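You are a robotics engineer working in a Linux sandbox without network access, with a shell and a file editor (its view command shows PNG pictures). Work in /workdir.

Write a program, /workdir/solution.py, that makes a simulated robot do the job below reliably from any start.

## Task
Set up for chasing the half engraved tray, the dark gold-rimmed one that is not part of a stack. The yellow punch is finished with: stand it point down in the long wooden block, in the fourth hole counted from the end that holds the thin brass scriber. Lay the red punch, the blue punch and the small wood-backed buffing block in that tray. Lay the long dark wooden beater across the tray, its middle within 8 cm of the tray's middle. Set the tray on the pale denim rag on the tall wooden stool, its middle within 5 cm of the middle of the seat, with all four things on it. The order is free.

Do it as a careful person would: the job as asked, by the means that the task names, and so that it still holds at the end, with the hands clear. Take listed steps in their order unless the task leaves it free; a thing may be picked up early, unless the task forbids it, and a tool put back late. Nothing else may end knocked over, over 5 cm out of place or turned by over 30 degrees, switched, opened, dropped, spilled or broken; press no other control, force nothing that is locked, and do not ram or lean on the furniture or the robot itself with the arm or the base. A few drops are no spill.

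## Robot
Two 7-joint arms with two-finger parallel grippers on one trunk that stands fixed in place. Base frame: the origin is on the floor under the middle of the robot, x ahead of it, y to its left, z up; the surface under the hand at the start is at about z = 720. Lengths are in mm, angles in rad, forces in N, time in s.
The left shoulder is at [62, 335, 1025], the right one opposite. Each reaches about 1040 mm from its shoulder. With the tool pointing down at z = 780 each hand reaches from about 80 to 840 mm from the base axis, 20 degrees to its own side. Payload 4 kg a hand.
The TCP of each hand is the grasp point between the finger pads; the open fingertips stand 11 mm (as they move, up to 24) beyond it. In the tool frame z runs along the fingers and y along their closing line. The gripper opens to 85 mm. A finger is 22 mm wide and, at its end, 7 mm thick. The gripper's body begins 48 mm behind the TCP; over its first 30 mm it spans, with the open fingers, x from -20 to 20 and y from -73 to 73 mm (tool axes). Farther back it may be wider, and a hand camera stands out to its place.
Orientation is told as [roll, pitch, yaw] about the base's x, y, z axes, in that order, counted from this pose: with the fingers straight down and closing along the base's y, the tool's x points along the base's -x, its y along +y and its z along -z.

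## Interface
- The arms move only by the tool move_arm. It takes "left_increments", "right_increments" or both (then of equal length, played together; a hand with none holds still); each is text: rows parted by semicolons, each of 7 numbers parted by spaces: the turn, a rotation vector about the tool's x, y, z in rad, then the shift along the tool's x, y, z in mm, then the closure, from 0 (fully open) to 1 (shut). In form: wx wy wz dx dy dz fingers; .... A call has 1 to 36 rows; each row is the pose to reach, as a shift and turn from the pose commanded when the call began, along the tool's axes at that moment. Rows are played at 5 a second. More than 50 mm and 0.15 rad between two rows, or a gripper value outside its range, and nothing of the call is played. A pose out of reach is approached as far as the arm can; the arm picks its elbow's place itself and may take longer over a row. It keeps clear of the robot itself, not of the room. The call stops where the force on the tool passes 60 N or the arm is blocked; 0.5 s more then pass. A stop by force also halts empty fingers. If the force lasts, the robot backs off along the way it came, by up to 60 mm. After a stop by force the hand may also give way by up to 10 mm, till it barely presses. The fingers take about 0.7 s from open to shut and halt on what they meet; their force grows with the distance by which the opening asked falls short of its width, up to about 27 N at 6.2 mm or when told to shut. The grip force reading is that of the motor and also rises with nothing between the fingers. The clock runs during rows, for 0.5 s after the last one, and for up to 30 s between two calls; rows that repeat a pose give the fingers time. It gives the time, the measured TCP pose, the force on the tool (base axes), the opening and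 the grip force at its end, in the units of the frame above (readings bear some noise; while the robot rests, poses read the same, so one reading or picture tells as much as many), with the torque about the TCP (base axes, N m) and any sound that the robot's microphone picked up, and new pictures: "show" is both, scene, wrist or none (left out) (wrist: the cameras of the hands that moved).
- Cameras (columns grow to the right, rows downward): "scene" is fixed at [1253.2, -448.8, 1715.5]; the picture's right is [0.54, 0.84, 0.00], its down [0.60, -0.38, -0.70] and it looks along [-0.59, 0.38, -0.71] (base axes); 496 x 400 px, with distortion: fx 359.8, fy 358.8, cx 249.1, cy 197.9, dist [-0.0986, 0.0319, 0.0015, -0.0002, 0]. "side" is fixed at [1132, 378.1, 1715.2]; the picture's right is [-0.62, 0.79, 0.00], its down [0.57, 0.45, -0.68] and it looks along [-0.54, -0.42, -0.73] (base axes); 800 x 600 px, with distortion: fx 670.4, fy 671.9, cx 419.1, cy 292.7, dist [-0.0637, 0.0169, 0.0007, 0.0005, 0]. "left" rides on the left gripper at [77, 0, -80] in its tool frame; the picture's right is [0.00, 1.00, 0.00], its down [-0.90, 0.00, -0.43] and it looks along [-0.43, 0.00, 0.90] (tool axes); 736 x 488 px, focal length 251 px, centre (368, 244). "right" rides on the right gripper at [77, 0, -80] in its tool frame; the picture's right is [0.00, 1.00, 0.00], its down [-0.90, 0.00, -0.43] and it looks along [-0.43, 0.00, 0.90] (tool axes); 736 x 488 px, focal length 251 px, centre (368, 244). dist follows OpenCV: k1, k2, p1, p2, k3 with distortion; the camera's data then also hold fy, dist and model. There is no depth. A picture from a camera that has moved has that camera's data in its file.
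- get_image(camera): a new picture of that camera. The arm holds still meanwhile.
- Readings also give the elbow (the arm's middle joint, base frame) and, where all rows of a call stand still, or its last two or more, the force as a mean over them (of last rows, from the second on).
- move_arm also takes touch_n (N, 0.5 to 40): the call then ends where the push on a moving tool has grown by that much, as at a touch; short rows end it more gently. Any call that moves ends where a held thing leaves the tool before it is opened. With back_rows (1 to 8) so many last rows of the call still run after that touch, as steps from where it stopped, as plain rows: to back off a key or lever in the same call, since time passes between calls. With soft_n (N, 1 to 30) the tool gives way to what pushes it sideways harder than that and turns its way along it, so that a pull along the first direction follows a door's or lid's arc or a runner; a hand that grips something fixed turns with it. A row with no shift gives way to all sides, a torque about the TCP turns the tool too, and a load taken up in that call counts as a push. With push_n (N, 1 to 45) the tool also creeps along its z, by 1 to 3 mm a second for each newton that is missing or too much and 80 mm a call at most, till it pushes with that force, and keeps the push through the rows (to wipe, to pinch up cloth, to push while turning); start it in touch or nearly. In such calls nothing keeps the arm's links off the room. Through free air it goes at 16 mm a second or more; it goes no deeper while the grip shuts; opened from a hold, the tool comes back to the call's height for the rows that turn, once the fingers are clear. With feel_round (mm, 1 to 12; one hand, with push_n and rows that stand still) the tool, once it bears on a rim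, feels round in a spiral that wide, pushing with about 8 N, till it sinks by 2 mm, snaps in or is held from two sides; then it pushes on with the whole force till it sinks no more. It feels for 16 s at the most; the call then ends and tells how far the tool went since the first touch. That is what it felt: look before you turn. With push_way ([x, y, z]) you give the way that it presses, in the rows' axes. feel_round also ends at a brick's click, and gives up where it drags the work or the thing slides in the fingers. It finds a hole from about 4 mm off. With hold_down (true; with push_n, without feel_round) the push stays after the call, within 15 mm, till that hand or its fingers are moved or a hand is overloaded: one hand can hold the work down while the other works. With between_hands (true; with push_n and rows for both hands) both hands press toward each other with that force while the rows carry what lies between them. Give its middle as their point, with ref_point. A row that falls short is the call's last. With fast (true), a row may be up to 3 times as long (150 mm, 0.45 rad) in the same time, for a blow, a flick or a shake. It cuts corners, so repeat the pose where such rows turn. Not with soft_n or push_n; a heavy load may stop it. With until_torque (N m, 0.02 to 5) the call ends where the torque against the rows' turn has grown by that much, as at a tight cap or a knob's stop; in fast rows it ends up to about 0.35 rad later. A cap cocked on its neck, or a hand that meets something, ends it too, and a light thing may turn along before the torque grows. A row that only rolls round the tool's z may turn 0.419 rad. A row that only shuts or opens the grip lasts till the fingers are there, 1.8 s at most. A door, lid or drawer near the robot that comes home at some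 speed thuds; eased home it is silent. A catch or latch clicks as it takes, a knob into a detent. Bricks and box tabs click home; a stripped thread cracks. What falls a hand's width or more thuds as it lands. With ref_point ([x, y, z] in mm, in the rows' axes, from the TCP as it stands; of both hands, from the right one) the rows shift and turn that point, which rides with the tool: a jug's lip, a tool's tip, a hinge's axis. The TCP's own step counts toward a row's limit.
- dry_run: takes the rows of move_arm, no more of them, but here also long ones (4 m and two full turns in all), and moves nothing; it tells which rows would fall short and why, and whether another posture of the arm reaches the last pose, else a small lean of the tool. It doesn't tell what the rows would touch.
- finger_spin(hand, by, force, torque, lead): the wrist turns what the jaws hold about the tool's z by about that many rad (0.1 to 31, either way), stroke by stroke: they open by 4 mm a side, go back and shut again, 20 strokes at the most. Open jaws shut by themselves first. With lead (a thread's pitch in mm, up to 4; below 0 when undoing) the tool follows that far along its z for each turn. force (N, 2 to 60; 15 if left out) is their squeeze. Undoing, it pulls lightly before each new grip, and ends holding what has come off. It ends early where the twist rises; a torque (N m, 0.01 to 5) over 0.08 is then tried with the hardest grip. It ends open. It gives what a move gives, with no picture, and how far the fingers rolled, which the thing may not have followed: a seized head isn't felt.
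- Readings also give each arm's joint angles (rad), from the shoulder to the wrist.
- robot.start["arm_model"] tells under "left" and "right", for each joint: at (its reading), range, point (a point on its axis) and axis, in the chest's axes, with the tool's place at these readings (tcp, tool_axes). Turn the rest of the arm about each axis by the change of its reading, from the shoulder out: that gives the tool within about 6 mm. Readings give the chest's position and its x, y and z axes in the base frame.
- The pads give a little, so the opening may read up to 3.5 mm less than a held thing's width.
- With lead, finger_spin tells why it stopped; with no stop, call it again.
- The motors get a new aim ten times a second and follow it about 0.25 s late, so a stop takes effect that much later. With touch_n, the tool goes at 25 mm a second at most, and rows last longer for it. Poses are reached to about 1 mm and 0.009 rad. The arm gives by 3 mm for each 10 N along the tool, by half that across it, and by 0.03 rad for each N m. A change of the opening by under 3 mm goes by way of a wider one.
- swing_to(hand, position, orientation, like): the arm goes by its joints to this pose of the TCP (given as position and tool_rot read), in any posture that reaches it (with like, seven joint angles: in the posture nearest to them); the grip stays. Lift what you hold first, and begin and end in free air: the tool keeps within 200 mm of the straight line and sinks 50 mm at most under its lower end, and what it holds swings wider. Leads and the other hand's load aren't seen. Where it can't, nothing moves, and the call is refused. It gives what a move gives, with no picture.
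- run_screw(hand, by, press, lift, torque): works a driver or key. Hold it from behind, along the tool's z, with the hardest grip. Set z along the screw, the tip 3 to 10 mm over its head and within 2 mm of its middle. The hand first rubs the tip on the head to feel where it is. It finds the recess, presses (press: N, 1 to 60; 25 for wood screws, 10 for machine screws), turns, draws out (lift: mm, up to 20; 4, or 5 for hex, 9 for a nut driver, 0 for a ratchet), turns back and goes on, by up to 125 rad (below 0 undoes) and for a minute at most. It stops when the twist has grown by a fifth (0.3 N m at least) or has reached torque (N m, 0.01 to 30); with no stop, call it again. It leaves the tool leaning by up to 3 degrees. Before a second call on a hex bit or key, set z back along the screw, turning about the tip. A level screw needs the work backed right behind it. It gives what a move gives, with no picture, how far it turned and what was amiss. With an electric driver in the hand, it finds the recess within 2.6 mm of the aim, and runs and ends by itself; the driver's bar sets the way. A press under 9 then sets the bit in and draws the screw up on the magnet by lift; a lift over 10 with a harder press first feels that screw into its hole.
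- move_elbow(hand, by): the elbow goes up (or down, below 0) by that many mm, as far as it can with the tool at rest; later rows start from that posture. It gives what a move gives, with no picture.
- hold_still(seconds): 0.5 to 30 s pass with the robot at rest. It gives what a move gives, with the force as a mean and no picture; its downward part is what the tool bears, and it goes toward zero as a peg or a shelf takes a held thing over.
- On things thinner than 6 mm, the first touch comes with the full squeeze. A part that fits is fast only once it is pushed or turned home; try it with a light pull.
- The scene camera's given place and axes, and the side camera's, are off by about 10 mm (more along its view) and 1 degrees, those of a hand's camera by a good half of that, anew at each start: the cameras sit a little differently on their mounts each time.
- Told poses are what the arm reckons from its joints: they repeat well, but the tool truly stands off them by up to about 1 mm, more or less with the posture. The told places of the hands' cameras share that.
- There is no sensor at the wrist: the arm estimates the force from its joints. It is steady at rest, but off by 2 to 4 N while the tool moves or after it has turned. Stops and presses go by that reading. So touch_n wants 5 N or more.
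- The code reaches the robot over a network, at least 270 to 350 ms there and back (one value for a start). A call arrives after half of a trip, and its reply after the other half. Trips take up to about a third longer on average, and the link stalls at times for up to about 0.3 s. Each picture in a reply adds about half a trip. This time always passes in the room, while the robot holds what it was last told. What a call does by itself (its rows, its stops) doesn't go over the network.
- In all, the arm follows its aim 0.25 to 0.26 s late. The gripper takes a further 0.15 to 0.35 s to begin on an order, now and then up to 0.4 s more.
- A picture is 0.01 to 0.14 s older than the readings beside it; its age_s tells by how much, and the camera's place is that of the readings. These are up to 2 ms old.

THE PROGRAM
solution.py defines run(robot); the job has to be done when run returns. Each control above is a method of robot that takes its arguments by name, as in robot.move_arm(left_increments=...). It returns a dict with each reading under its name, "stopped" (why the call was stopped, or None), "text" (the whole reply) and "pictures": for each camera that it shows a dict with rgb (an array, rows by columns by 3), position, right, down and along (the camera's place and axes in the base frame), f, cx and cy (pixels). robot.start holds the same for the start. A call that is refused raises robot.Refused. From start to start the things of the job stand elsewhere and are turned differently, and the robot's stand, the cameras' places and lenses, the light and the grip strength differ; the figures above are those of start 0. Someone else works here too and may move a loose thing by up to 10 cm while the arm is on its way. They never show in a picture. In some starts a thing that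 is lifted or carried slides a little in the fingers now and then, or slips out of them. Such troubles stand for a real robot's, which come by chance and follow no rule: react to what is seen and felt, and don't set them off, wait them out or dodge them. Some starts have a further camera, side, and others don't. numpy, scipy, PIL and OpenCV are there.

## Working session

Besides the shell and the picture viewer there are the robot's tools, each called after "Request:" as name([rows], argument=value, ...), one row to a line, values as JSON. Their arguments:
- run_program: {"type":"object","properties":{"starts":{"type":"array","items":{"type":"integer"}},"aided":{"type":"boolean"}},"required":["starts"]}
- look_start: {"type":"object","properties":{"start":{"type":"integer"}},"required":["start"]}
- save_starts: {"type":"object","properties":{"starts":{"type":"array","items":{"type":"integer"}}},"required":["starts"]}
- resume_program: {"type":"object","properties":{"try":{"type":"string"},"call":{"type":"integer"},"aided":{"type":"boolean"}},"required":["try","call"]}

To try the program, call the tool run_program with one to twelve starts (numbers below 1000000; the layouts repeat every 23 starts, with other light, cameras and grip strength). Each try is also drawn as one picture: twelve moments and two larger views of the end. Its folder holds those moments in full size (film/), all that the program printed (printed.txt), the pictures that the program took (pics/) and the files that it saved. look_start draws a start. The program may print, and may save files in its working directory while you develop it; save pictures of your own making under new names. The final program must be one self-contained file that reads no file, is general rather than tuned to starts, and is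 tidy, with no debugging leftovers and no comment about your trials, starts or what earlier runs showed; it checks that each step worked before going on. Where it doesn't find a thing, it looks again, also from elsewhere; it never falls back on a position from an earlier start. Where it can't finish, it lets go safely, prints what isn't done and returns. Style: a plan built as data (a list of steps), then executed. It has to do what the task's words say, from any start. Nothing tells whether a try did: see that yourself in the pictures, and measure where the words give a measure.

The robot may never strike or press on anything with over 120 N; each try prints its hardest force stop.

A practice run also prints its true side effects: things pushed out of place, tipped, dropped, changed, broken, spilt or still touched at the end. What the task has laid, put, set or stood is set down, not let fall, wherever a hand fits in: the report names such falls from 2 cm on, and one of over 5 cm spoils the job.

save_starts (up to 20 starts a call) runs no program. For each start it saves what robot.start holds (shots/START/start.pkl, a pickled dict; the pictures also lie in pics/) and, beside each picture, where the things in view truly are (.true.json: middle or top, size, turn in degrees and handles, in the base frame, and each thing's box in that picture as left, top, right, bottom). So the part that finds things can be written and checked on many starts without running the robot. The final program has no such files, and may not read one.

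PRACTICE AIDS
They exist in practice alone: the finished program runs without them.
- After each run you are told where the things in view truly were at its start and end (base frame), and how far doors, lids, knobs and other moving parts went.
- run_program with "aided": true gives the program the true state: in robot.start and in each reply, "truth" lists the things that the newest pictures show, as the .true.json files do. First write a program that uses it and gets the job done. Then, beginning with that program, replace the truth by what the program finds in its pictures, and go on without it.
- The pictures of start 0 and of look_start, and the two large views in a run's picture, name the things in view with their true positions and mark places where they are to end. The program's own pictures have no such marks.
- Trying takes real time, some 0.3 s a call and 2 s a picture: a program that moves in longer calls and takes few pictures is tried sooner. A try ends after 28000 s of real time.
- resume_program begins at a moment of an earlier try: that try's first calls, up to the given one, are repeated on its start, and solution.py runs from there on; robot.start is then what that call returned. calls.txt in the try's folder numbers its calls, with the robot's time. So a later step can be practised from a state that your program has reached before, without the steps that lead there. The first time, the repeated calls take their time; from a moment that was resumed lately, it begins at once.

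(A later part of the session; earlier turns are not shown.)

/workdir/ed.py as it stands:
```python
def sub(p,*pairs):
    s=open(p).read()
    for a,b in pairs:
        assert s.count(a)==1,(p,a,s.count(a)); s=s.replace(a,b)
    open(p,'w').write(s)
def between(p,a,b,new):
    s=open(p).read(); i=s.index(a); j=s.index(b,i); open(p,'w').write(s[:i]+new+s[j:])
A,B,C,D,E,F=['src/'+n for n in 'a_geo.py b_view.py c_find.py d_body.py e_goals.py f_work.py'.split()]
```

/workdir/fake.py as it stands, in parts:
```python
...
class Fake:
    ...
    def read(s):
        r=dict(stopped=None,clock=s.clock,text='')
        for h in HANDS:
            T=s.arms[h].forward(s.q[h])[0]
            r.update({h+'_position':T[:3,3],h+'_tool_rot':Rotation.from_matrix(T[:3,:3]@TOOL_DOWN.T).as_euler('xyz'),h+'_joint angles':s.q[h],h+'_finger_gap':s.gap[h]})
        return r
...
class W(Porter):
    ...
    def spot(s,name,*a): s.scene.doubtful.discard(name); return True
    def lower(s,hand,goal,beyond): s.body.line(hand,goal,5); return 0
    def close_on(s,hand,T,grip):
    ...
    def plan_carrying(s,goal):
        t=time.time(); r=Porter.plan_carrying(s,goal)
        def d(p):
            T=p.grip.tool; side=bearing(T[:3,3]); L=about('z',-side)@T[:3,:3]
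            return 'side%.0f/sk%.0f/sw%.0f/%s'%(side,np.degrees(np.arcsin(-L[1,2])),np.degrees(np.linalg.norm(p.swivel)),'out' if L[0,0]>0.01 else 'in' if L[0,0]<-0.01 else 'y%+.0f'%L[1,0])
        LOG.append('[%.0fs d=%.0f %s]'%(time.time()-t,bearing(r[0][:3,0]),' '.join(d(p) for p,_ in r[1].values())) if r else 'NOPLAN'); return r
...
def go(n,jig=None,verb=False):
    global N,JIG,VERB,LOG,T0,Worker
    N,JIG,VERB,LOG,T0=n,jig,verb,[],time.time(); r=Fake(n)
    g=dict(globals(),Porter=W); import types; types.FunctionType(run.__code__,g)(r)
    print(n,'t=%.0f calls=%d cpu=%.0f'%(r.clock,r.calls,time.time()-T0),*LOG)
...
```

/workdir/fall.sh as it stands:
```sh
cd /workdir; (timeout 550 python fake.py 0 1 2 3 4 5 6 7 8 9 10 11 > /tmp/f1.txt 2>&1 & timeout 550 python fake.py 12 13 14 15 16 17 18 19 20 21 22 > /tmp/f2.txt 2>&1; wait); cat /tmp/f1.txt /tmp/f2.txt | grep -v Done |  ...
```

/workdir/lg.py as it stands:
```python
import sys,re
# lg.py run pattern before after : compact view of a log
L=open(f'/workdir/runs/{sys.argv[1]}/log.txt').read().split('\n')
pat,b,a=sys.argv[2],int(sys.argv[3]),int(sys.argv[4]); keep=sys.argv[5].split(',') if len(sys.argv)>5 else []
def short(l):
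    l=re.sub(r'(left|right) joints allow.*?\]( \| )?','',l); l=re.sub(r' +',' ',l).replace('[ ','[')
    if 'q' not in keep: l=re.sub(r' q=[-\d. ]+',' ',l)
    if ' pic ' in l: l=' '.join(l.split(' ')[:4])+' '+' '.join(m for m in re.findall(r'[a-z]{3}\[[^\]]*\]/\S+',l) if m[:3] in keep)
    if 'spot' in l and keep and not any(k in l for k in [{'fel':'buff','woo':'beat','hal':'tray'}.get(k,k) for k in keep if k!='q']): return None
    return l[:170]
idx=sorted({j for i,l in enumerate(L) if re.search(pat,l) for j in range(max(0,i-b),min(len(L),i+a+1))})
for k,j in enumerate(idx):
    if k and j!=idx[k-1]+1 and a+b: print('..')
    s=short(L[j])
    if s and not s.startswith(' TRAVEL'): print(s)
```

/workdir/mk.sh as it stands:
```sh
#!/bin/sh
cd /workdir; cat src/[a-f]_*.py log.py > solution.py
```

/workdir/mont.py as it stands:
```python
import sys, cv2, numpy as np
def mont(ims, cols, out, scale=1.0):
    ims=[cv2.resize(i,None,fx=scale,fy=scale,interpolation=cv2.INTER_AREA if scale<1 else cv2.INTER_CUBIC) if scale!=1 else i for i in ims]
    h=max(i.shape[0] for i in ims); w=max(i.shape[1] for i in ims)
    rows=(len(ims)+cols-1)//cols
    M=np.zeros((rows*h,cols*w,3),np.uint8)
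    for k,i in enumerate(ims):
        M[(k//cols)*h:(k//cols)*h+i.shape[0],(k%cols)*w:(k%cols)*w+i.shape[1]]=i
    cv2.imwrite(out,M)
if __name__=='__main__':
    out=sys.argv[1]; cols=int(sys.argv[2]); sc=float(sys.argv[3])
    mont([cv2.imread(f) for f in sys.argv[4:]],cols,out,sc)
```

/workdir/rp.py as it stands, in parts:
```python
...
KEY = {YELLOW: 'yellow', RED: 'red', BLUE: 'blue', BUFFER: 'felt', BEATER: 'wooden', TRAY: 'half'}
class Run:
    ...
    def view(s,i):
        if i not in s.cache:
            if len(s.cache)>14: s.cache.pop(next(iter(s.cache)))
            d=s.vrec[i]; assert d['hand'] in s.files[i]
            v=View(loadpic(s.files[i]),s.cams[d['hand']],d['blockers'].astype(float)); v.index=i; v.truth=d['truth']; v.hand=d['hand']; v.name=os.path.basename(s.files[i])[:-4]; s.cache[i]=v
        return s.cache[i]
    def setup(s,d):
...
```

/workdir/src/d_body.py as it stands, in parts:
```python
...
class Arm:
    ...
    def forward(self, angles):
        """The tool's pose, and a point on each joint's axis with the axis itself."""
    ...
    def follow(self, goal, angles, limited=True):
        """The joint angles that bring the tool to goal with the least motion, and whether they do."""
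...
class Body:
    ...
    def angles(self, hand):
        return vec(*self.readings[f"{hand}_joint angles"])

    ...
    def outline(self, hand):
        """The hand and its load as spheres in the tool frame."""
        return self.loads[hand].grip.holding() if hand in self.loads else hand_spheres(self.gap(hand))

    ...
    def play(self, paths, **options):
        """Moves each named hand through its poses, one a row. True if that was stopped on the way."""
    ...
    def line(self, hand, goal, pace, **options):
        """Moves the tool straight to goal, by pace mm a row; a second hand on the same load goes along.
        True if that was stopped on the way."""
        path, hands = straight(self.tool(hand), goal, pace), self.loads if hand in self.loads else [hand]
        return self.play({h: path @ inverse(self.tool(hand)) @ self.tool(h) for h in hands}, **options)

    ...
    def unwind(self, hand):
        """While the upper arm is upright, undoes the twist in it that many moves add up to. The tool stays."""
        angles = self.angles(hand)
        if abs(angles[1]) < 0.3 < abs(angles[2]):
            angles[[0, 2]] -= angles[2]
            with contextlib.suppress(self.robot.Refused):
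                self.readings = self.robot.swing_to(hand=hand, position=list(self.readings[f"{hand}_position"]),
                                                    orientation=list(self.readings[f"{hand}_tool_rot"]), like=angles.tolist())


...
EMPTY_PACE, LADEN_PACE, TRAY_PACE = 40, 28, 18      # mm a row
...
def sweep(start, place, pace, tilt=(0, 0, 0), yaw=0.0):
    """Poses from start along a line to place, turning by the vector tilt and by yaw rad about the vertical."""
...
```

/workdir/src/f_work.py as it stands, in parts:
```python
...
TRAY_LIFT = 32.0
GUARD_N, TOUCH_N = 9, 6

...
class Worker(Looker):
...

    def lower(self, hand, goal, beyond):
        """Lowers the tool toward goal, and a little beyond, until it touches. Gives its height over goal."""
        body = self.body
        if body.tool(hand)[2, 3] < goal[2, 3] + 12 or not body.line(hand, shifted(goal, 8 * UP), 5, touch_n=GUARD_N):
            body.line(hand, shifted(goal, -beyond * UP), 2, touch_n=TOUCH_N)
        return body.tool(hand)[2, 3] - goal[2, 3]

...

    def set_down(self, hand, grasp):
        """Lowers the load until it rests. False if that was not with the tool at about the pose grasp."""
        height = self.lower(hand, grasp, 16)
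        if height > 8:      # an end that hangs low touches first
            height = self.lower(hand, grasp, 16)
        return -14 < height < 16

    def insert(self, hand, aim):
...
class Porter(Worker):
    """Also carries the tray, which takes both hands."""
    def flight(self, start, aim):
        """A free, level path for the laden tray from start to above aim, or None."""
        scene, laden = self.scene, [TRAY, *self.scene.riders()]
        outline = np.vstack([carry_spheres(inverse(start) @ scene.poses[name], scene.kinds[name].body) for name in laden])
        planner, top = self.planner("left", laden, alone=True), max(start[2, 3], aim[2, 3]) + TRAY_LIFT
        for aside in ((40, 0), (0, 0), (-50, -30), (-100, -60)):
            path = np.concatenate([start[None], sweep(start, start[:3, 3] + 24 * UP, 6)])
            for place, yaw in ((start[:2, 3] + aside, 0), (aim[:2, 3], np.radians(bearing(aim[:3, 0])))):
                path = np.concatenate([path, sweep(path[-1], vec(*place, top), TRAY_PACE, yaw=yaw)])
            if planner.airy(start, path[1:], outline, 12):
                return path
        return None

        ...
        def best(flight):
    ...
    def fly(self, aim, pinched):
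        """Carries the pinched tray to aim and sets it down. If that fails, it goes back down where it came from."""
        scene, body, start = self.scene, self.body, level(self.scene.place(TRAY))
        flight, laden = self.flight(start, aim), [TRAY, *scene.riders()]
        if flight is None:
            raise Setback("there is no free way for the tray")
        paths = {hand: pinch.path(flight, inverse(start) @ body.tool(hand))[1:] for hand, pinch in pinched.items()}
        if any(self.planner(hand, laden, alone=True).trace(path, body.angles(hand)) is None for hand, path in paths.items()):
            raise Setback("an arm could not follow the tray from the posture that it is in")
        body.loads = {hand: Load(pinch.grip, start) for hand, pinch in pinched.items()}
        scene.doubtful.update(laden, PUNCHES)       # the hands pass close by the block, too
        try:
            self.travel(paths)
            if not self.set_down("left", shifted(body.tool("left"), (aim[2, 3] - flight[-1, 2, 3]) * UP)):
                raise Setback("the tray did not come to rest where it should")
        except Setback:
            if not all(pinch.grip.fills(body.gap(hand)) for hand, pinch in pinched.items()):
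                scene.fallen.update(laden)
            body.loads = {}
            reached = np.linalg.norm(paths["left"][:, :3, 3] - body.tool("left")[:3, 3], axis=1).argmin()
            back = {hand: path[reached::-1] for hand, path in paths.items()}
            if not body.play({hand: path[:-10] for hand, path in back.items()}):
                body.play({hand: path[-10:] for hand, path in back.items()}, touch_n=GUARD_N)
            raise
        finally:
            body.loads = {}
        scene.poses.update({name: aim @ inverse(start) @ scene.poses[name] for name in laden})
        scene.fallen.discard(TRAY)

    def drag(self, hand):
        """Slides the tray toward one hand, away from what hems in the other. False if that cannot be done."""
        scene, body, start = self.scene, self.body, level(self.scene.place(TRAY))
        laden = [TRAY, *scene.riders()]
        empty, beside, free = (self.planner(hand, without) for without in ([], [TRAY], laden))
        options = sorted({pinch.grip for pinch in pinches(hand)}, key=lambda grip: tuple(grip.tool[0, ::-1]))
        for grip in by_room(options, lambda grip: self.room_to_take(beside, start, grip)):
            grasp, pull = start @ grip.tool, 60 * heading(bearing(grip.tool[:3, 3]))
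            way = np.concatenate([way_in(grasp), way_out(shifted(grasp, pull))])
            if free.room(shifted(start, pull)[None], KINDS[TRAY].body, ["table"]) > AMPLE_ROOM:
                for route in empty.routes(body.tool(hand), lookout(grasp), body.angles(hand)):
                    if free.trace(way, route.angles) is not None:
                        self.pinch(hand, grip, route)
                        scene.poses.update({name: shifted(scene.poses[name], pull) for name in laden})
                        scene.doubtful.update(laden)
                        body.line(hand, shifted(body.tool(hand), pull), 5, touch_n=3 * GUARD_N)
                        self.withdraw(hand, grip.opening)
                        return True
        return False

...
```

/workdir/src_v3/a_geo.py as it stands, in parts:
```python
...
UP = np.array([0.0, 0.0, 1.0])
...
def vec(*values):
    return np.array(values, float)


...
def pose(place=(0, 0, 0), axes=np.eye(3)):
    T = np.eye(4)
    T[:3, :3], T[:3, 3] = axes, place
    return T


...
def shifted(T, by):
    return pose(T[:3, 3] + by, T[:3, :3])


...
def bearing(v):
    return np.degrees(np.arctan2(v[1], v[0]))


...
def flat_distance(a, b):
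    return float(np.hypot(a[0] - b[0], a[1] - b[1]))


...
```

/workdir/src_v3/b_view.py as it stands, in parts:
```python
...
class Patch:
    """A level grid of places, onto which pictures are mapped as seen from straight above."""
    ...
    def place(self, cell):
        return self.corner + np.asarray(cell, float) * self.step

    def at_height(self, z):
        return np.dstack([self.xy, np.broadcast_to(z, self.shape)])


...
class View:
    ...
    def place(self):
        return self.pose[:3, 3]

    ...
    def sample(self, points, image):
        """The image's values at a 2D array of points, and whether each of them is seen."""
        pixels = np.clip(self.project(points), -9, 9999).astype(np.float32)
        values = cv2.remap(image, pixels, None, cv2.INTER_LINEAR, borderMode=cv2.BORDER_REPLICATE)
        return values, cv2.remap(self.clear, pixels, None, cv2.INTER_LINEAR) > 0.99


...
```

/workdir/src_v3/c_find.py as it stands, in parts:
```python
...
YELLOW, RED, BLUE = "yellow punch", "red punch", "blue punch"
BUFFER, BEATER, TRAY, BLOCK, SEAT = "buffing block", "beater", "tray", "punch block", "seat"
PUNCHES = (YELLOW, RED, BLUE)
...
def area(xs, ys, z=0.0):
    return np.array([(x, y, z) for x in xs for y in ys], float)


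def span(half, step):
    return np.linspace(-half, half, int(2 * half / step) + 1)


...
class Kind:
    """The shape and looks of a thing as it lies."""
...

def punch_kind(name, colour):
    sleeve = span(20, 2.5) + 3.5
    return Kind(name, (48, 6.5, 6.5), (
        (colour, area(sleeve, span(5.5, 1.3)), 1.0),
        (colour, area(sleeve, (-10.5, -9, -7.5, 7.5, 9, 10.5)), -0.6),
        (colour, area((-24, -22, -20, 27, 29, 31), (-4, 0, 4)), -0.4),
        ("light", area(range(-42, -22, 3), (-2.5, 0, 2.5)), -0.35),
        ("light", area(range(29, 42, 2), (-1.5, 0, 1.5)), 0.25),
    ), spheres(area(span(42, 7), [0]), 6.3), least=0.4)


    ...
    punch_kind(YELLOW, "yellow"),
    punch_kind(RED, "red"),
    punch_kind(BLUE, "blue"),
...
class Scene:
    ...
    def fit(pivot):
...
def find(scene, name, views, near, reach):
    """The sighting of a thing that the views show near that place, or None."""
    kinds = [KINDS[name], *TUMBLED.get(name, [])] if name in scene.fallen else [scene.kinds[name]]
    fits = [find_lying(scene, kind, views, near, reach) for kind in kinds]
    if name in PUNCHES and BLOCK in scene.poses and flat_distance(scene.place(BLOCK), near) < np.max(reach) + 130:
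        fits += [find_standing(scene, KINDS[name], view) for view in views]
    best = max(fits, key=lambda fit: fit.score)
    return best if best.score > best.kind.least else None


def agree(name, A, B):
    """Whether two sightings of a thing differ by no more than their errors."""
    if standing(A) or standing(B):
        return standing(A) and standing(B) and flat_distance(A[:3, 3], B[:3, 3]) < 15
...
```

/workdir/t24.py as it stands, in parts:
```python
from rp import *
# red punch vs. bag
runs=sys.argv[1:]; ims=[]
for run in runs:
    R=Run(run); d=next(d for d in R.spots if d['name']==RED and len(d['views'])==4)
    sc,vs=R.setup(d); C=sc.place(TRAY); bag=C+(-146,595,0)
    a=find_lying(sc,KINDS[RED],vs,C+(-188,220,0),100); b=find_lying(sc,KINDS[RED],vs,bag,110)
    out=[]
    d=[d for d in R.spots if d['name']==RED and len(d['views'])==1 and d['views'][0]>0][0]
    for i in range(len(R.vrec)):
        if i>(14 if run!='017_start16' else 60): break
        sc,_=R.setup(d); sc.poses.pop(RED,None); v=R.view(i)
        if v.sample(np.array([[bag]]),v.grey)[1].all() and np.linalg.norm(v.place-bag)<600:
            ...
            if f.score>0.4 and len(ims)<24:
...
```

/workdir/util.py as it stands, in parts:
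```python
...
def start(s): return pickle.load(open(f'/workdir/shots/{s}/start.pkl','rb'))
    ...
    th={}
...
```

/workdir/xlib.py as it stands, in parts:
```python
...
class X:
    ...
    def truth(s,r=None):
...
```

View /workdir/v/a.png

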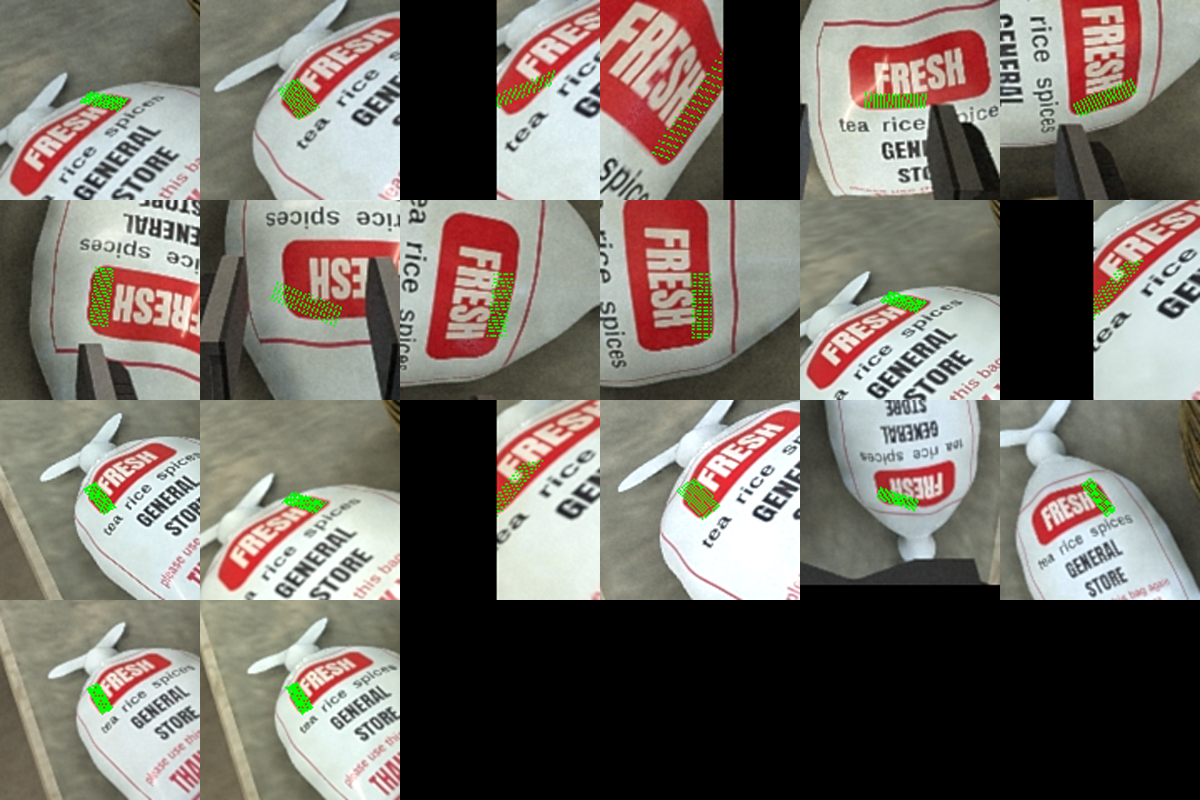

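```bash
cd /workdir; python - <<'E'
from ed import *
sub(C,('''def punch_kind(name, colour):
    sleeve = span(20, 2.5) + 3.5
    return Kind(name, (48, 6.5, 6.5), (''','''def punch_kind(name, colour, printed=0.0):
    """`printed` weighs against more of the colour all round, as on a label or wrapper."""
    sleeve = span(20, 2.5) + 3.5
    return Kind(name, (48, 6.5, 6.5), ('''),
('''        ("light", area(range(29, 42, 2), (-1.5, 0, 1.5)), 0.25),
''','''        ("light", area(range(29, 42, 2), (-1.5, 0, 1.5)), 0.25),
        (colour, outline(24, 6, (8, 14, 20, 26), 8) + (3.5, 0, 0), -printed),
'''),('punch_kind(RED, "red")','punch_kind(RED, "red", printed=4.0)'))
E
python t24.py 017_start16 017_start11 017_start18 017_start21 016_start1 016_start13 016_start17 016_start20
cat > t25.py <<'E'
from rp import *
name=dict(red=RED,blu=BLUE,yel=YELLOW)[sys.argv[1]]
for run in sys.argv[2:]:
    R=Run(run); out=[]
    for d in R.spots:
        if d['name']==name and len(d['views'])==1:
            sc,vs=R.setup(d); f=find(sc,name,vs,d['near'],d['reach']); t=vs[0].truth.get(KEY[name])
            out.append('%.2f/%s'%(f.score,'%.0f'%flat_distance(f.pose[:3,3],t['centre']) if t else '?') if f else '-')
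    print(run,*out)
E
python t25.py red 017_start16 017_start11 017_start18 017_start21 016_start1 016_start13 016_start17 016_start20
```

```text
017_start16 true 0.83 bag 0.22 0.34 0.39 0.34 0.32 0.52 0.37 0.45 0.48 0.13 0.08
017_start11 true 0.89 bag -0.00 0.38 0.40 0.20
017_start18 true 0.85 bag 0.24 0.37 0.72
017_start21 true 0.82 bag -0.07 0.48
016_start1 true 0.83 bag 0.05 0.17 0.19
016_start13 true 0.87 bag 0.23 0.27
016_start17 true 0.85 bag 0.23 
016_start20 true 0.87 bag 0.23 0.28
017_start16 1.05/3 1.05/3 1.10/2 1.08/2 1.00/3 1.08/2 0.99/1 0.68/2 - - - - - - - - - - - - 0.52/620 - 0.49/657 0.43/655 - - - - 0.68/682 - - - -
017_start11 1.06/4 1.06/4 1.11/4 1.04/3 1.01/4 1.09/3 0.99/3 0.64/3 0.87/2
017_start18 1.05/5 1.05/5 1.10/4 1.03/2 1.07/4 1.06/3 0.95/3 0.50/5 0.80/2
017_start21 1.04/4 1.04/4 1.09/3 1.07/4 1.07/4 1.05/2 1.01/3 0.93/2 1.02/2 0.89/2 0.66/2 0.75/2
016_start1 1.06/4 1.06/4 1.02/4 1.00/3 1.00/4 1.05/3 1.08/4 1.03/3 1.04/4 1.08/3 1.03/2 0.99/4 1.03/2 0.56/4 0.95/3 - 0.87/0
016_start13 1.03/5 1.03/4 1.01/4 1.05/5 1.08/1 0.97/1 0.97/1 1.07/2 1.02/1 1.04/2 1.05/2 0.94/2 - 0.87/2
016_start17 1.05/5 1.05/4 1.03/3 1.00/3 1.05/3 1.04/5 1.00/4 1.04/4 0.99/4 1.01/5 1.05/5 1.05/4 1.09/3 1.05/4 1.12/4 1.04/3 1.00/5 1.08/3 0.40/6 0.99/3 0.51/3 0.76/2
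016_start20 1.04/3 1.04/3 1.04/2 1.04/2 1.04/3 1.06/1 1.01/1 0.92/1 0.97/2 0.89/1 - 0.80/2
```

```bash
cd /workdir; cat > t26.py <<'E'
from rp import *
for run in sys.argv[1:]:
    R=Run(run); d=next(d for d in R.spots if d['name']==RED and len(d['views'])==4)
    sc,vs=R.setup(d); C=sc.place(TRAY); o=[]
    for nm,c,h in (('bag',C+(-130,585,15),35),('grey',C+(-150,200,-21),60),('pale',C+(-60,-480,-21),100),('rag',sc.place(SEAT),80),('tray',C,90)):
        vals=[]
        for i in range(8):
            v=R.view(i); im,seen=v.sample(Patch(c,h,4).at_height(c[2]),v.rgb)
            if seen.mean()>0.7:
                L=np.log(im[seen]/v.camera.table_colour); vals.append([np.percentile(L.mean(1),70),np.median(L[:,0]-L[:,2])])
        if vals: vals=np.array(vals); o.append('%s %.2f..%.2f rb%.2f'%(nm,vals[:,0].min(),vals[:,0].max(),np.median(vals[:,1])))
    print(run[-7:],*o,sep=' | ')
E
python t26.py 017_start16 017_start11 017_start18 017_start21 016_start1 016_start13 016_start17 016_start20
```

```text
start16 | bag 0.45..0.55 rb-0.14 | grey 0.08..0.18 rb-0.05 | pale 0.36..0.48 rb0.01 | rag 0.37..0.42 rb-0.19 | tray -0.25..0.75 rb0.01
start11 | bag 0.50..0.63 rb-0.15 | grey 0.03..0.13 rb-0.05 | pale 0.34..0.46 rb-0.01 | rag 0.34..0.40 rb-0.19 | tray -0.12..0.74 rb0.04
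start18 | bag 0.31..0.46 rb-0.14 | grey -0.08..0.09 rb-0.03 | pale 0.14..0.48 rb0.02 | rag 0.24..0.29 rb-0.17 | tray -0.25..0.51 rb0.05
start21 | bag 0.40..0.55 rb-0.11 | grey 0.03..0.12 rb-0.03 | pale 0.32..0.45 rb0.01 | rag 0.30..0.38 rb-0.16 | tray -0.25..0.67 rb0.05
_start1 | bag 0.24..0.48 rb-0.11 | grey -0.11..0.08 rb-0.02 | pale 0.21..0.38 rb0.03 | rag 0.26..0.31 rb-0.16 | tray -0.19..0.60 rb0.10
start13 | bag 0.42..0.60 rb-0.18 | grey 0.01..0.12 rb-0.02 | pale 0.30..0.46 rb0.00 | rag 0.31..0.39 rb-0.16 | tray -0.21..0.50 rb0.06
start17 | bag 0.40..0.53 rb-0.12 | grey 0.03..0.20 rb-0.03 | pale 0.33..0.42 rb0.02 | rag 0.37..0.42 rb-0.17 | tray -0.13..0.68 rb0.07
start20 | bag 0.35..0.53 rb-0.15 | grey -0.04..0.11 rb-0.02 | pale 0.31..0.44 rb0.01 | rag 0.25..0.38 rb-0.16 | tray -0.23..0.71 rb0.06
```

```bash
cd /workdir; python - <<'E'
from ed import *
sub(C,('''    best = max(fits, key=lambda fit: fit.score)
    return best if best.score > best.kind.least else None
''','''    best = max(fits, key=lambda fit: fit.score)
    if best.score <= best.kind.least:
        return None
    # A small patch of colour far from where the punch was may be anything, so it has to fit well.
    strayed = name in PUNCHES and name in scene.poses and flat_distance(best.pose[:3, 3], scene.place(name)) > 350
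    return None if strayed and best.score < 0.75 else best
'''))
sub(F,('''    def lower(self, hand, goal, beyond):
''','''    def lower(self, hand, goal, beyond, force=TOUCH_N):
'''),('''shifted(goal, 8 * UP), 5, touch_n=GUARD_N):
            body.line(hand, shifted(goal, -beyond * UP), 2, touch_n=TOUCH_N)''','''shifted(goal, 8 * UP), 5, touch_n=max(force, GUARD_N)):
            body.line(hand, shifted(goal, -beyond * UP), 2, touch_n=force)'''),
('''    def set_down(self, hand, grasp):
        """Lowers the load until it rests. False if that was not with the tool at about the pose grasp."""
        height = self.lower(hand, grasp, 16)
        if height > 8:      # an end that hangs low touches first
            height = self.lower(hand, grasp, 16)
        return -14 < height < 16
''','''    def set_down(self, hand, grasp, force=TOUCH_N, sag=16):
        """Lowers the load until it rests. False if that was not with the tool at the pose grasp, or up to sag above it."""
        height = self.lower(hand, grasp, 16)
        if height > 8:      # an end that hangs low touches first
            height = self.lower(hand, grasp, 16, force)
        return -14 < height < sag
'''),
('''(aim[2, 3] - flight[-1, 2, 3]) * UP)):''','''(aim[2, 3] - flight[-1, 2, 3]) * UP), FIRM_N, TRAY_LIFT):'''),
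('''            if not body.play({hand: path[:-10] for hand, path in back.items()}):
                body.play({hand: path[-10:] for hand, path in back.items()}, touch_n=GUARD_N)
''','''            if not body.play({hand: path[:-18] for hand, path in back.items()}):
                body.play({hand: path[-18:] for hand, path in back.items()}, touch_n=2 * FIRM_N)
'''),
('GUARD_N, TOUCH_N = 9, 6','TOUCH_N, GUARD_N, FIRM_N = 6, 9, 14'),
('touch_n=3 * GUARD_N','touch_n=2 * FIRM_N'),
('''            for place, yaw in ((start[:2, 3] + aside, 0), (aim[:2, 3], np.radians(bearing(aim[:3, 0])))):
                path = np.concatenate([path, sweep(path[-1], vec(*place, top), TRAY_PACE, yaw=yaw)])
''','''            # It comes in from higher up, in case it hangs low in the fingers as it passes the seat's edge.
            for place, yaw in ((vec(*start[:2, 3] + aside, top + 40), 0), (vec(*aim[:2, 3], top), bearing(aim[:3, 0]))):
                path = np.concatenate([path, sweep(path[-1], place, TRAY_PACE, yaw=np.radians(yaw))])
'''))
sub('fake.py',('def lower(s,hand,goal,beyond):','def lower(s,hand,goal,*a):'))
E
sh fall.sh | sed 's/blue.*\[/[/' | cut -c1-200
```

```text
1 0 t=290 cpu=16 [4s d=0 side110/sk10/sw12/in side-90/sk-30/sw12/out]
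1 1 t=287 cpu=39 [3s d=-10 side110/sk10/sw24/in side-94/sk-30/sw6/out]
1 2 t=291 cpu=15 [3s d=0 side118/sk-10/sw12/out side-94/sk-30/sw0/out]
1 3 t=289 cpu=31 [3s d=0 side110/sk10/sw12/in side-94/sk-30/sw12/out]
1 4 t=276 cpu=29 [3s d=0 side110/sk10/sw12/in side-94/sk-30/sw12/out]
1 5 t=292 cpu=14 [2s d=0 side118/sk-10/sw12/out side-94/sk-30/sw0/out]
1 6 t=303 cpu=33 [3s d=0 side118/sk-10/sw12/out side-90/sk-30/sw6/out]
1 7 t=303 cpu=31 [3s d=0 side118/sk-10/sw12/out side-90/sk-30/sw6/out]
1 8 t=292 cpu=14 [3s d=0 side118/sk-10/sw12/out side-94/sk-30/sw0/out]
1 9 t=297 cpu=27 [3s d=0 side118/sk-10/sw18/out side-94/sk-20/sw12/out]
1 10 t=293 cpu=39 [3s d=-10 side110/sk10/sw24/in side-94/sk-30/sw6/out]
1 11 t=298 cpu=34 [2s d=0 side118/sk-10/sw12/out side-90/sk-30/sw6/out]
1 12 t=283 cpu=17 [4s d=0 side110/sk10/sw12/in side-90/sk-30/sw12/out]
1 13 t=304 cpu=27 [3s d=0 side118/sk-10/sw18/out side-94/sk-20/sw12/out]
1 14 t=281 cpu=16 [3s d=0 side110/sk10/sw12/in side-90/sk-30/sw12/out]
1 15 t=300 cpu=33 [3s d=0 side118/sk-10/sw12/out side-90/sk-30/sw6/out]
1 16 t=293 cpu=29 [3s d=0 side110/sk10/sw12/in side-94/sk-30/sw12/out]
1 17 t=293 cpu=36 [3s d=-10 side110/sk10/sw24/in side-94/sk-30/sw6/out]
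1 18 t=293 cpu=37 [3s d=-10 side110/sk10/sw24/in side-94/sk-30/sw6/out]
1 19 t=285 cpu=16 [3s d=0 side110/sk10/sw12/in side-90/sk-30/sw12/out]
1 20 t=304 cpu=28 [3s d=0 side118/sk-10/sw18/out side-94/sk-20/sw12/out]
1 21 t=286 cpu=16 [3s d=0 side110/sk10/sw12/in side-90/sk-30/sw12/out]
1 22 t=283 cpu=31 [3s d=0 side110/sk10/sw12/in side-94/sk-30/sw12/out]
```

```bash
cd /workdir; python lg.py 017_start21 "SETBACK" 14 6 red; echo; python lg.py 017_start11 "SETBACK" 7 9 woo; echo; grep -h " swin " runs/017*/log.txt | sed -E 's/ +/ /g' | cut -c1-150 | head -5; for s in 11 16 18 21; do python lg.py 017_start$s "INSERT" 5 0 yel | cut -c1-130; done
```

```text
 #69 move t=205 l n=19 p=[339.2 121.5 881.7] F=[3.2 3.4 0.3] gap=37.2 gf=0 
 #70 pic left red[342. 120. 726.]/0.0/90
 spot red pu ok 1.09 [339.8 122. 726.5] -1 err=[-2.2 2. 0.5] yaw -1
 #71 move t=208 l n=5 p=[340.6 122.6 796.5] F=[1.5 4.2 0.6] gap=37.2 gf=0 
 #72 move t=211 l n=9 touch p=[339.6 122.1 754.3] F=[-0.1 0. 0.6] gap=37.2 gf=0 
 #73 move t=214 l n=10 touch p=[339.2 121.5 743.1] F=[1.7 -0.6 -0.9] gap=37.2 gf=0 stopped in row 9 (left hand): the force on the tool changed by as much as was asked; th
 LOWER -1.9
 #74 move t=214 l n=1 p=[339.3 121.2 745.4] F=[1. 1.3 -2.1] gap=37.2 gf=0 
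 #75 move t=216 l n=1 p=[339.4 121.1 745.3] F=[0.5 1.1 -1.8] gap=0.0 gf=32 
 CLOSE red punch False tool-grasp [-0.4 -0.9 0.3] z [-0.3 -0.4 -100. ]
 #76 move t=218 l n=1 p=[339.4 121.1 745.3] F=[-0.1 1. -1.9] gap=36.9 gf=0 
 #77 move t=221 l n=10 p=[339.6 122.2 882.4] F=[0.3 0.6 -2.5] gap=36.9 gf=0 
SETBACK the fingers did not get the red punch
STEP red punch cpu=22
 #78 move t=224 l n=9 p=[314. 142.1 921.7] F=[3. -0.8 -0.7] gap=85.3 gf=0 
 #79 pic left red[379. 197. 727.]/-176.0/90
 spot red pu ok 1.07 [377.1 200.5 726.5] -26 err=[-1.9 3.5 -0.5] yaw -30

 #97 pic right woo[715. -360. 735.]/15.0/0
 spot beater ok 1.18 [712.3 -360.8 735. ] 15 err=[-2.7 -0.8 0. ] yaw 0
 #98 move t=279 r n=5 p=[712.8 -360.3 797.9] F=[-0.5 1.1 2.1] gap=65.5 gf=0 
 #99 move t=282 r n=11 touch p=[712.4 -360.4 746.6] F=[0.2 0.1 -0.6] gap=65.5 gf=0 
 #100 move t=284 r n=1 p=[712.4 -360.6 746.6] F=[0.3 -0.4 0.1] gap=46.7 gf=29 
 CLOSE beater True tool-grasp [0.1 0.2 0.4] z [-0.1 0.2 -100. ]
 #101 move t=286 r n=6 p=[711.9 -360.3 816.9] F=[0.8 1. -0.6] gap=0.0 gf=23 stopped in row 6 (right hand): the held thing left the tool; the commanded pose is now the
SETBACK the beater is no longer in the right hand
STEP beater cpu=30
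 #102 move t=292 r n=24 p=[711.7 -371. 1024.2] F=[0.6 0.3 -1.6] gap=85.1 gf=0 
 #103 move t=293 r n=1 p=[679.9 -358.6 1009.6] F=[-0.1 1.3 -0.2] gap=85.1 gf=0 
 #104 pic right woo[711. -348. 735.]/14.0/0
 spot beater ok 1.16 [711.1 -348. 735. ] 14 err=[0.1 0. 0. ] yaw -0
 spot beater ok 1.16 [711.1 -348. 735. ] 14 err=[0.1 0. 0. ] yaw -0
 #105 move t=298 r n=5 p=[711.2 -348.2 882.5] F=[1.1 0.9 -0.6] gap=65.1 gf=0 

 #14 swin t=41 l n=1 p=[ 350.8 431.3 1100.1] F=[ 5.3 -4.1 5.3] gap=85.1 gf=0 q=-1.02 0.01 -0.68 1.68 0.01 1.46 0.34 
 #35 swin t=108 l n=1 p=[ 353.1 430.2 1098.5] F=[ 3.8 -5.6 3.9] gap=85.1 gf=0 q=0.10 -0.02 0.43 1.71 0.00 1.45 0.34 
 #58 swin t=176 r n=1 p=[ 351. -430.2 1101.7] F=[0.2 0.1 1.8] gap=36.8 gf=0 q=-1.22 0.01 -0.88 1.68 0.01 1.45 0.34 
 #95 swin t=272 l n=1 p=[ 350.5 430.4 1099.6] F=[1.2 0.4 0.8] gap=85.1 gf=0 q=0.15 -0.02 0.48 1.71 0.01 1.46 0.33 
 #141 swin t=396 r n=1 p=[ 350.6 -431.1 1099. ] F=[0.3 1.1 0.8] gap=22.1 gf=0 q=-0.02 -0.03 0.33 1.71 -0.00 1.45 0.34 
 AIM [478.5 269.6 776. ] -145
 #51 move t=152 r n=1 p=[461.6 257.1 906.2] F=[4.3 -1.9 -3.2] gap=12.4 gf=29 
 #52 move t=154 r n=6 p=[461.8 258.1 836.6] F=[4.2 -1.9 -1.3] gap=12.4 gf=29 
 #53 move t=159 r n=21 touch p=[461.7 257.5 791.1] F=[0.3 0.3 1.5] gap=12.4 gf=29 stopped in row 21 (right hand): the force on the
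 INSERT True [0.2 -0.2 -0.3]
 #86 move t=245 r n=1 p=[512.3 261.1 803. ] F=[0.4 -0.7 0. ] gap=12.3 gf=28 
 #87 move t=247 r n=8 touch p=[511.6 260.5 798.9] F=[-0.9 -1.5 1.6] gap=12.3 gf=28 stopped in row 5 (right hand): the force on the
 #88 move t=248 r n=1 p=[510.9 261.2 802.6] F=[-0.6 -1.6 -1.9] gap=12.3 gf=27 
 #89 move t=249 r n=1 p=[513. 256.7 802.9] F=[-1.3 1. -2. ] gap=12.3 gf=28 
 #90 move t=252 r n=8 touch p=[513.4 256.1 790.5] F=[0.8 0.3 2.1] gap=12.3 gf=28 stopped in row 8 (right hand): the force on the t
 INSERT True [0.4 -2.8 -0.9]
 AIM [528.2 320. 776. ] -145
 #50 move t=146 r n=1 p=[511.3 308.1 906.1] F=[2.4 -4.4 2.9] gap=12.5 gf=31 
 #51 move t=148 r n=6 p=[511.4 308.8 837.3] F=[1.9 -5.3 2.9] gap=12.5 gf=31 
 #52 move t=153 r n=21 touch p=[511.7 308.1 789. ] F=[-1. 1. 2.5] gap=12.5 gf=31 
 INSERT True [0.4 -0. -2.4]
 #58 move t=172 r n=1 p=[507.9 216.5 801.8] F=[1.2 -1.5 -1.6] gap=12.5 gf=45 
 #59 move t=174 r n=7 touch p=[508.6 216.1 797.9] F=[-0.7 -0.6 1.5] gap=12.5 gf=45 stopped in row 5 (right hand): the force on the
 #60 move t=175 r n=1 p=[507.4 216.8 801.7] F=[-0.8 -1.1 0.6] gap=12.5 gf=45 
 #61 move t=176 r n=1 p=[511.2 212.4 802. ] F=[0.1 2.7 0.2] gap=12.5 gf=44 
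 #62 move t=178 r n=7 touch p=[510.5 212.6 788.1] F=[-1. -3.5 1.7] gap=12.5 gf=45 stopped in row 7 (right hand): the force on the 
 INSERT True [0.3 -2.3 -3.3]
```

```bash
cd /workdir; grep -h -B2 " swin " runs/017*/log.txt | grep -E "move|swin" | sed -E 's/.*(move|swin) t=([0-9]+) (.) .*q=([^ ]+ [^ ]+ [^ ]+).*/\1 \2 \3 \4/' | paste - - | head -30
cat > t27.py <<'E'
import fake
from fake import *
import copy
for n in map(int,sys.argv[1:]):
    def pc(s,goal):
        out=[]; q0=s.body.readings['right_joint angles'].copy(); a=s.body.arms['right']
        for q3 in (-1.3,-0.9,-0.45,0,0.45,0.9,1.3):
            q=q0.copy(); q[[0,2]]+=q3-q0[2]; q,ok=a.follow(a.forward(q0)[0],q); s.body.readings['right_joint angles']=q
            r=Porter.plan_carrying(s,goal); out.append('%.2f:%s'%(q[2],'%.0f'%r[1]['right'][0].cost if r else 'NO'))
        print(n,*out); raise KeyboardInterrupt
    W.plan_carrying=pc
    try: go(n)
    except KeyboardInterrupt: pass
E
(python t27.py 0 1 2 & python t27.py 3 11 9; wait)
```

```text
move 38 l -1.03 0.01 -0.68	swin 41 l -1.02 0.01 -0.68
move 105 l 0.42 -0.03 0.74	swin 108 l 0.10 -0.02 0.43
move 172 r -1.22 0.01 -0.88	swin 176 r -1.22 0.01 -0.88
move 270 l 0.15 -0.02 0.48	swin 272 l 0.15 -0.02 0.48
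move 394 r -0.01 -0.02 0.33	swin 396 r -0.02 -0.03 0.33
move 414 l 0.24 -0.04 0.56	swin 416 l 0.00 -0.03 0.33
move 38 l -0.92 -0.00 -0.57	swin 41 l -0.92 -0.00 -0.57
move 67 r 0.87 -0.09 1.13	swin 70 r 0.00 -0.02 0.33
move 77 l -0.85 -0.01 -0.49	swin 80 l -0.84 0.00 -0.49
move 134 l -0.78 0.00 -0.43	swin 137 l -0.78 0.00 -0.43
move 178 l -0.75 0.00 -0.40	swin 180 l -0.74 0.00 -0.40
move 263 r 0.59 -0.06 0.87	swin 267 r -0.30 -0.02 0.02
move 404 r -0.03 -0.02 0.30	swin 407 r -0.03 -0.02 0.30
move 567 l 0.95 -0.11 1.19	swin 571 l 0.03 -0.02 0.35
move 594 l 0.01 -0.02 0.34	swin 596 l 0.01 -0.02 0.34
move 771 r 0.30 -0.03 0.62	swin 775 r -0.13 -0.01 0.20
move 936 l -2.15 -0.11 -1.64	swin 938 l -2.12 -0.18 -1.52
move 39 l -0.91 -0.00 -0.57	swin 41 l -0.90 0.00 -0.57
move 84 r 0.40 -0.03 0.72	swin 87 r 0.09 -0.02 0.42
move 98 l -0.87 -0.01 -0.52	swin 100 l -0.87 -0.01 -0.52
move 165 r -0.01 -0.02 0.32	swin 168 r -0.01 -0.02 0.32
move 251 l 0.00 -0.02 0.33	swin 253 l 0.00 -0.02 0.33
move 361 r 0.05 -0.03 0.38	swin 363 r 0.05 -0.02 0.38
move 386 l -1.64 0.10 -1.39	swin 391 l -0.79 0.01 -0.45
move 40 l -1.08 0.01 -0.75	swin 42 l -1.08 0.01 -0.75
move 108 l 0.44 -0.03 0.76	swin 112 l 0.44 -0.03 0.76
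move 190 r 0.42 -0.04 0.73	swin 194 r -0.17 -0.01 0.16
move 314 l 0.12 -0.02 0.45	swin 318 l 0.12 -0.02 0.45
move 424 r 0.04 -0.02 0.36	swin 427 r 0.04 -0.02 0.36
move 446 l -1.68 0.18 -1.54	swin 451 l -0.49 0.00 -0.16
0 -1.32:22 -0.90:22 -0.45:22 -0.00:22 0.44:22 0.88:22 1.22:22
1 -1.32:19 -0.90:19 -0.44:19 0.00:19 0.45:19 0.88:19 1.22:19
2 -1.32:12 -0.90:12 -0.45:12 0.00:12 0.44:12 0.88:12 1.22:15
3 -1.32:26 -0.90:26 -0.45:26 -0.00:26 0.44:26 0.88:26 1.22:26
11 -1.32:15 -0.90:15 -0.45:15 0.00:15 0.44:15 0.88:15 1.22:23
9 -1.32:23 -0.90:23 -0.45:23 0.00:23 0.44:23 0.88:23 1.22:23
```

```bash
cd /workdir; python - <<'E'
from ed import *
sub(D,('if abs(angles[1]) < 0.3 < abs(angles[2]):','if abs(angles[1]) < 0.3 and abs(angles[2]) > 1:'))
E
cat src/[a-f]_*.py > /tmp/final.py; python -m pyflakes /tmp/final.py 2>&1 | head; awk 'length>120' /tmp/final.py | wc -l;  awk 'length>130' /tmp/final.py | wc -l
python - <<'E'
import ast,re
s=open('/tmp/final.py').read(); t=ast.parse(s)
names=set()
for n in ast.walk(t):
    if isinstance(n,(ast.FunctionDef,ast.ClassDef)): names.add(n.name)
    if isinstance(n,ast.Name) and isinstance(n.ctx,ast.Store): names.add(n.id)
    if isinstance(n,ast.Attribute) and isinstance(n.ctx,ast.Store): names.add(n.attr)
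    if isinstance(n,ast.alias): names.add(n.name)
    if isinstance(n,ast.arg): names.add(n.arg)
print([n for n in names if len(re.findall(r'\b%s\b'%re.escape(n),s))<2])
E
./mk.sh
```

```text
python3.13: No module named pyflakes
35
8
['run', 'numpy']
```

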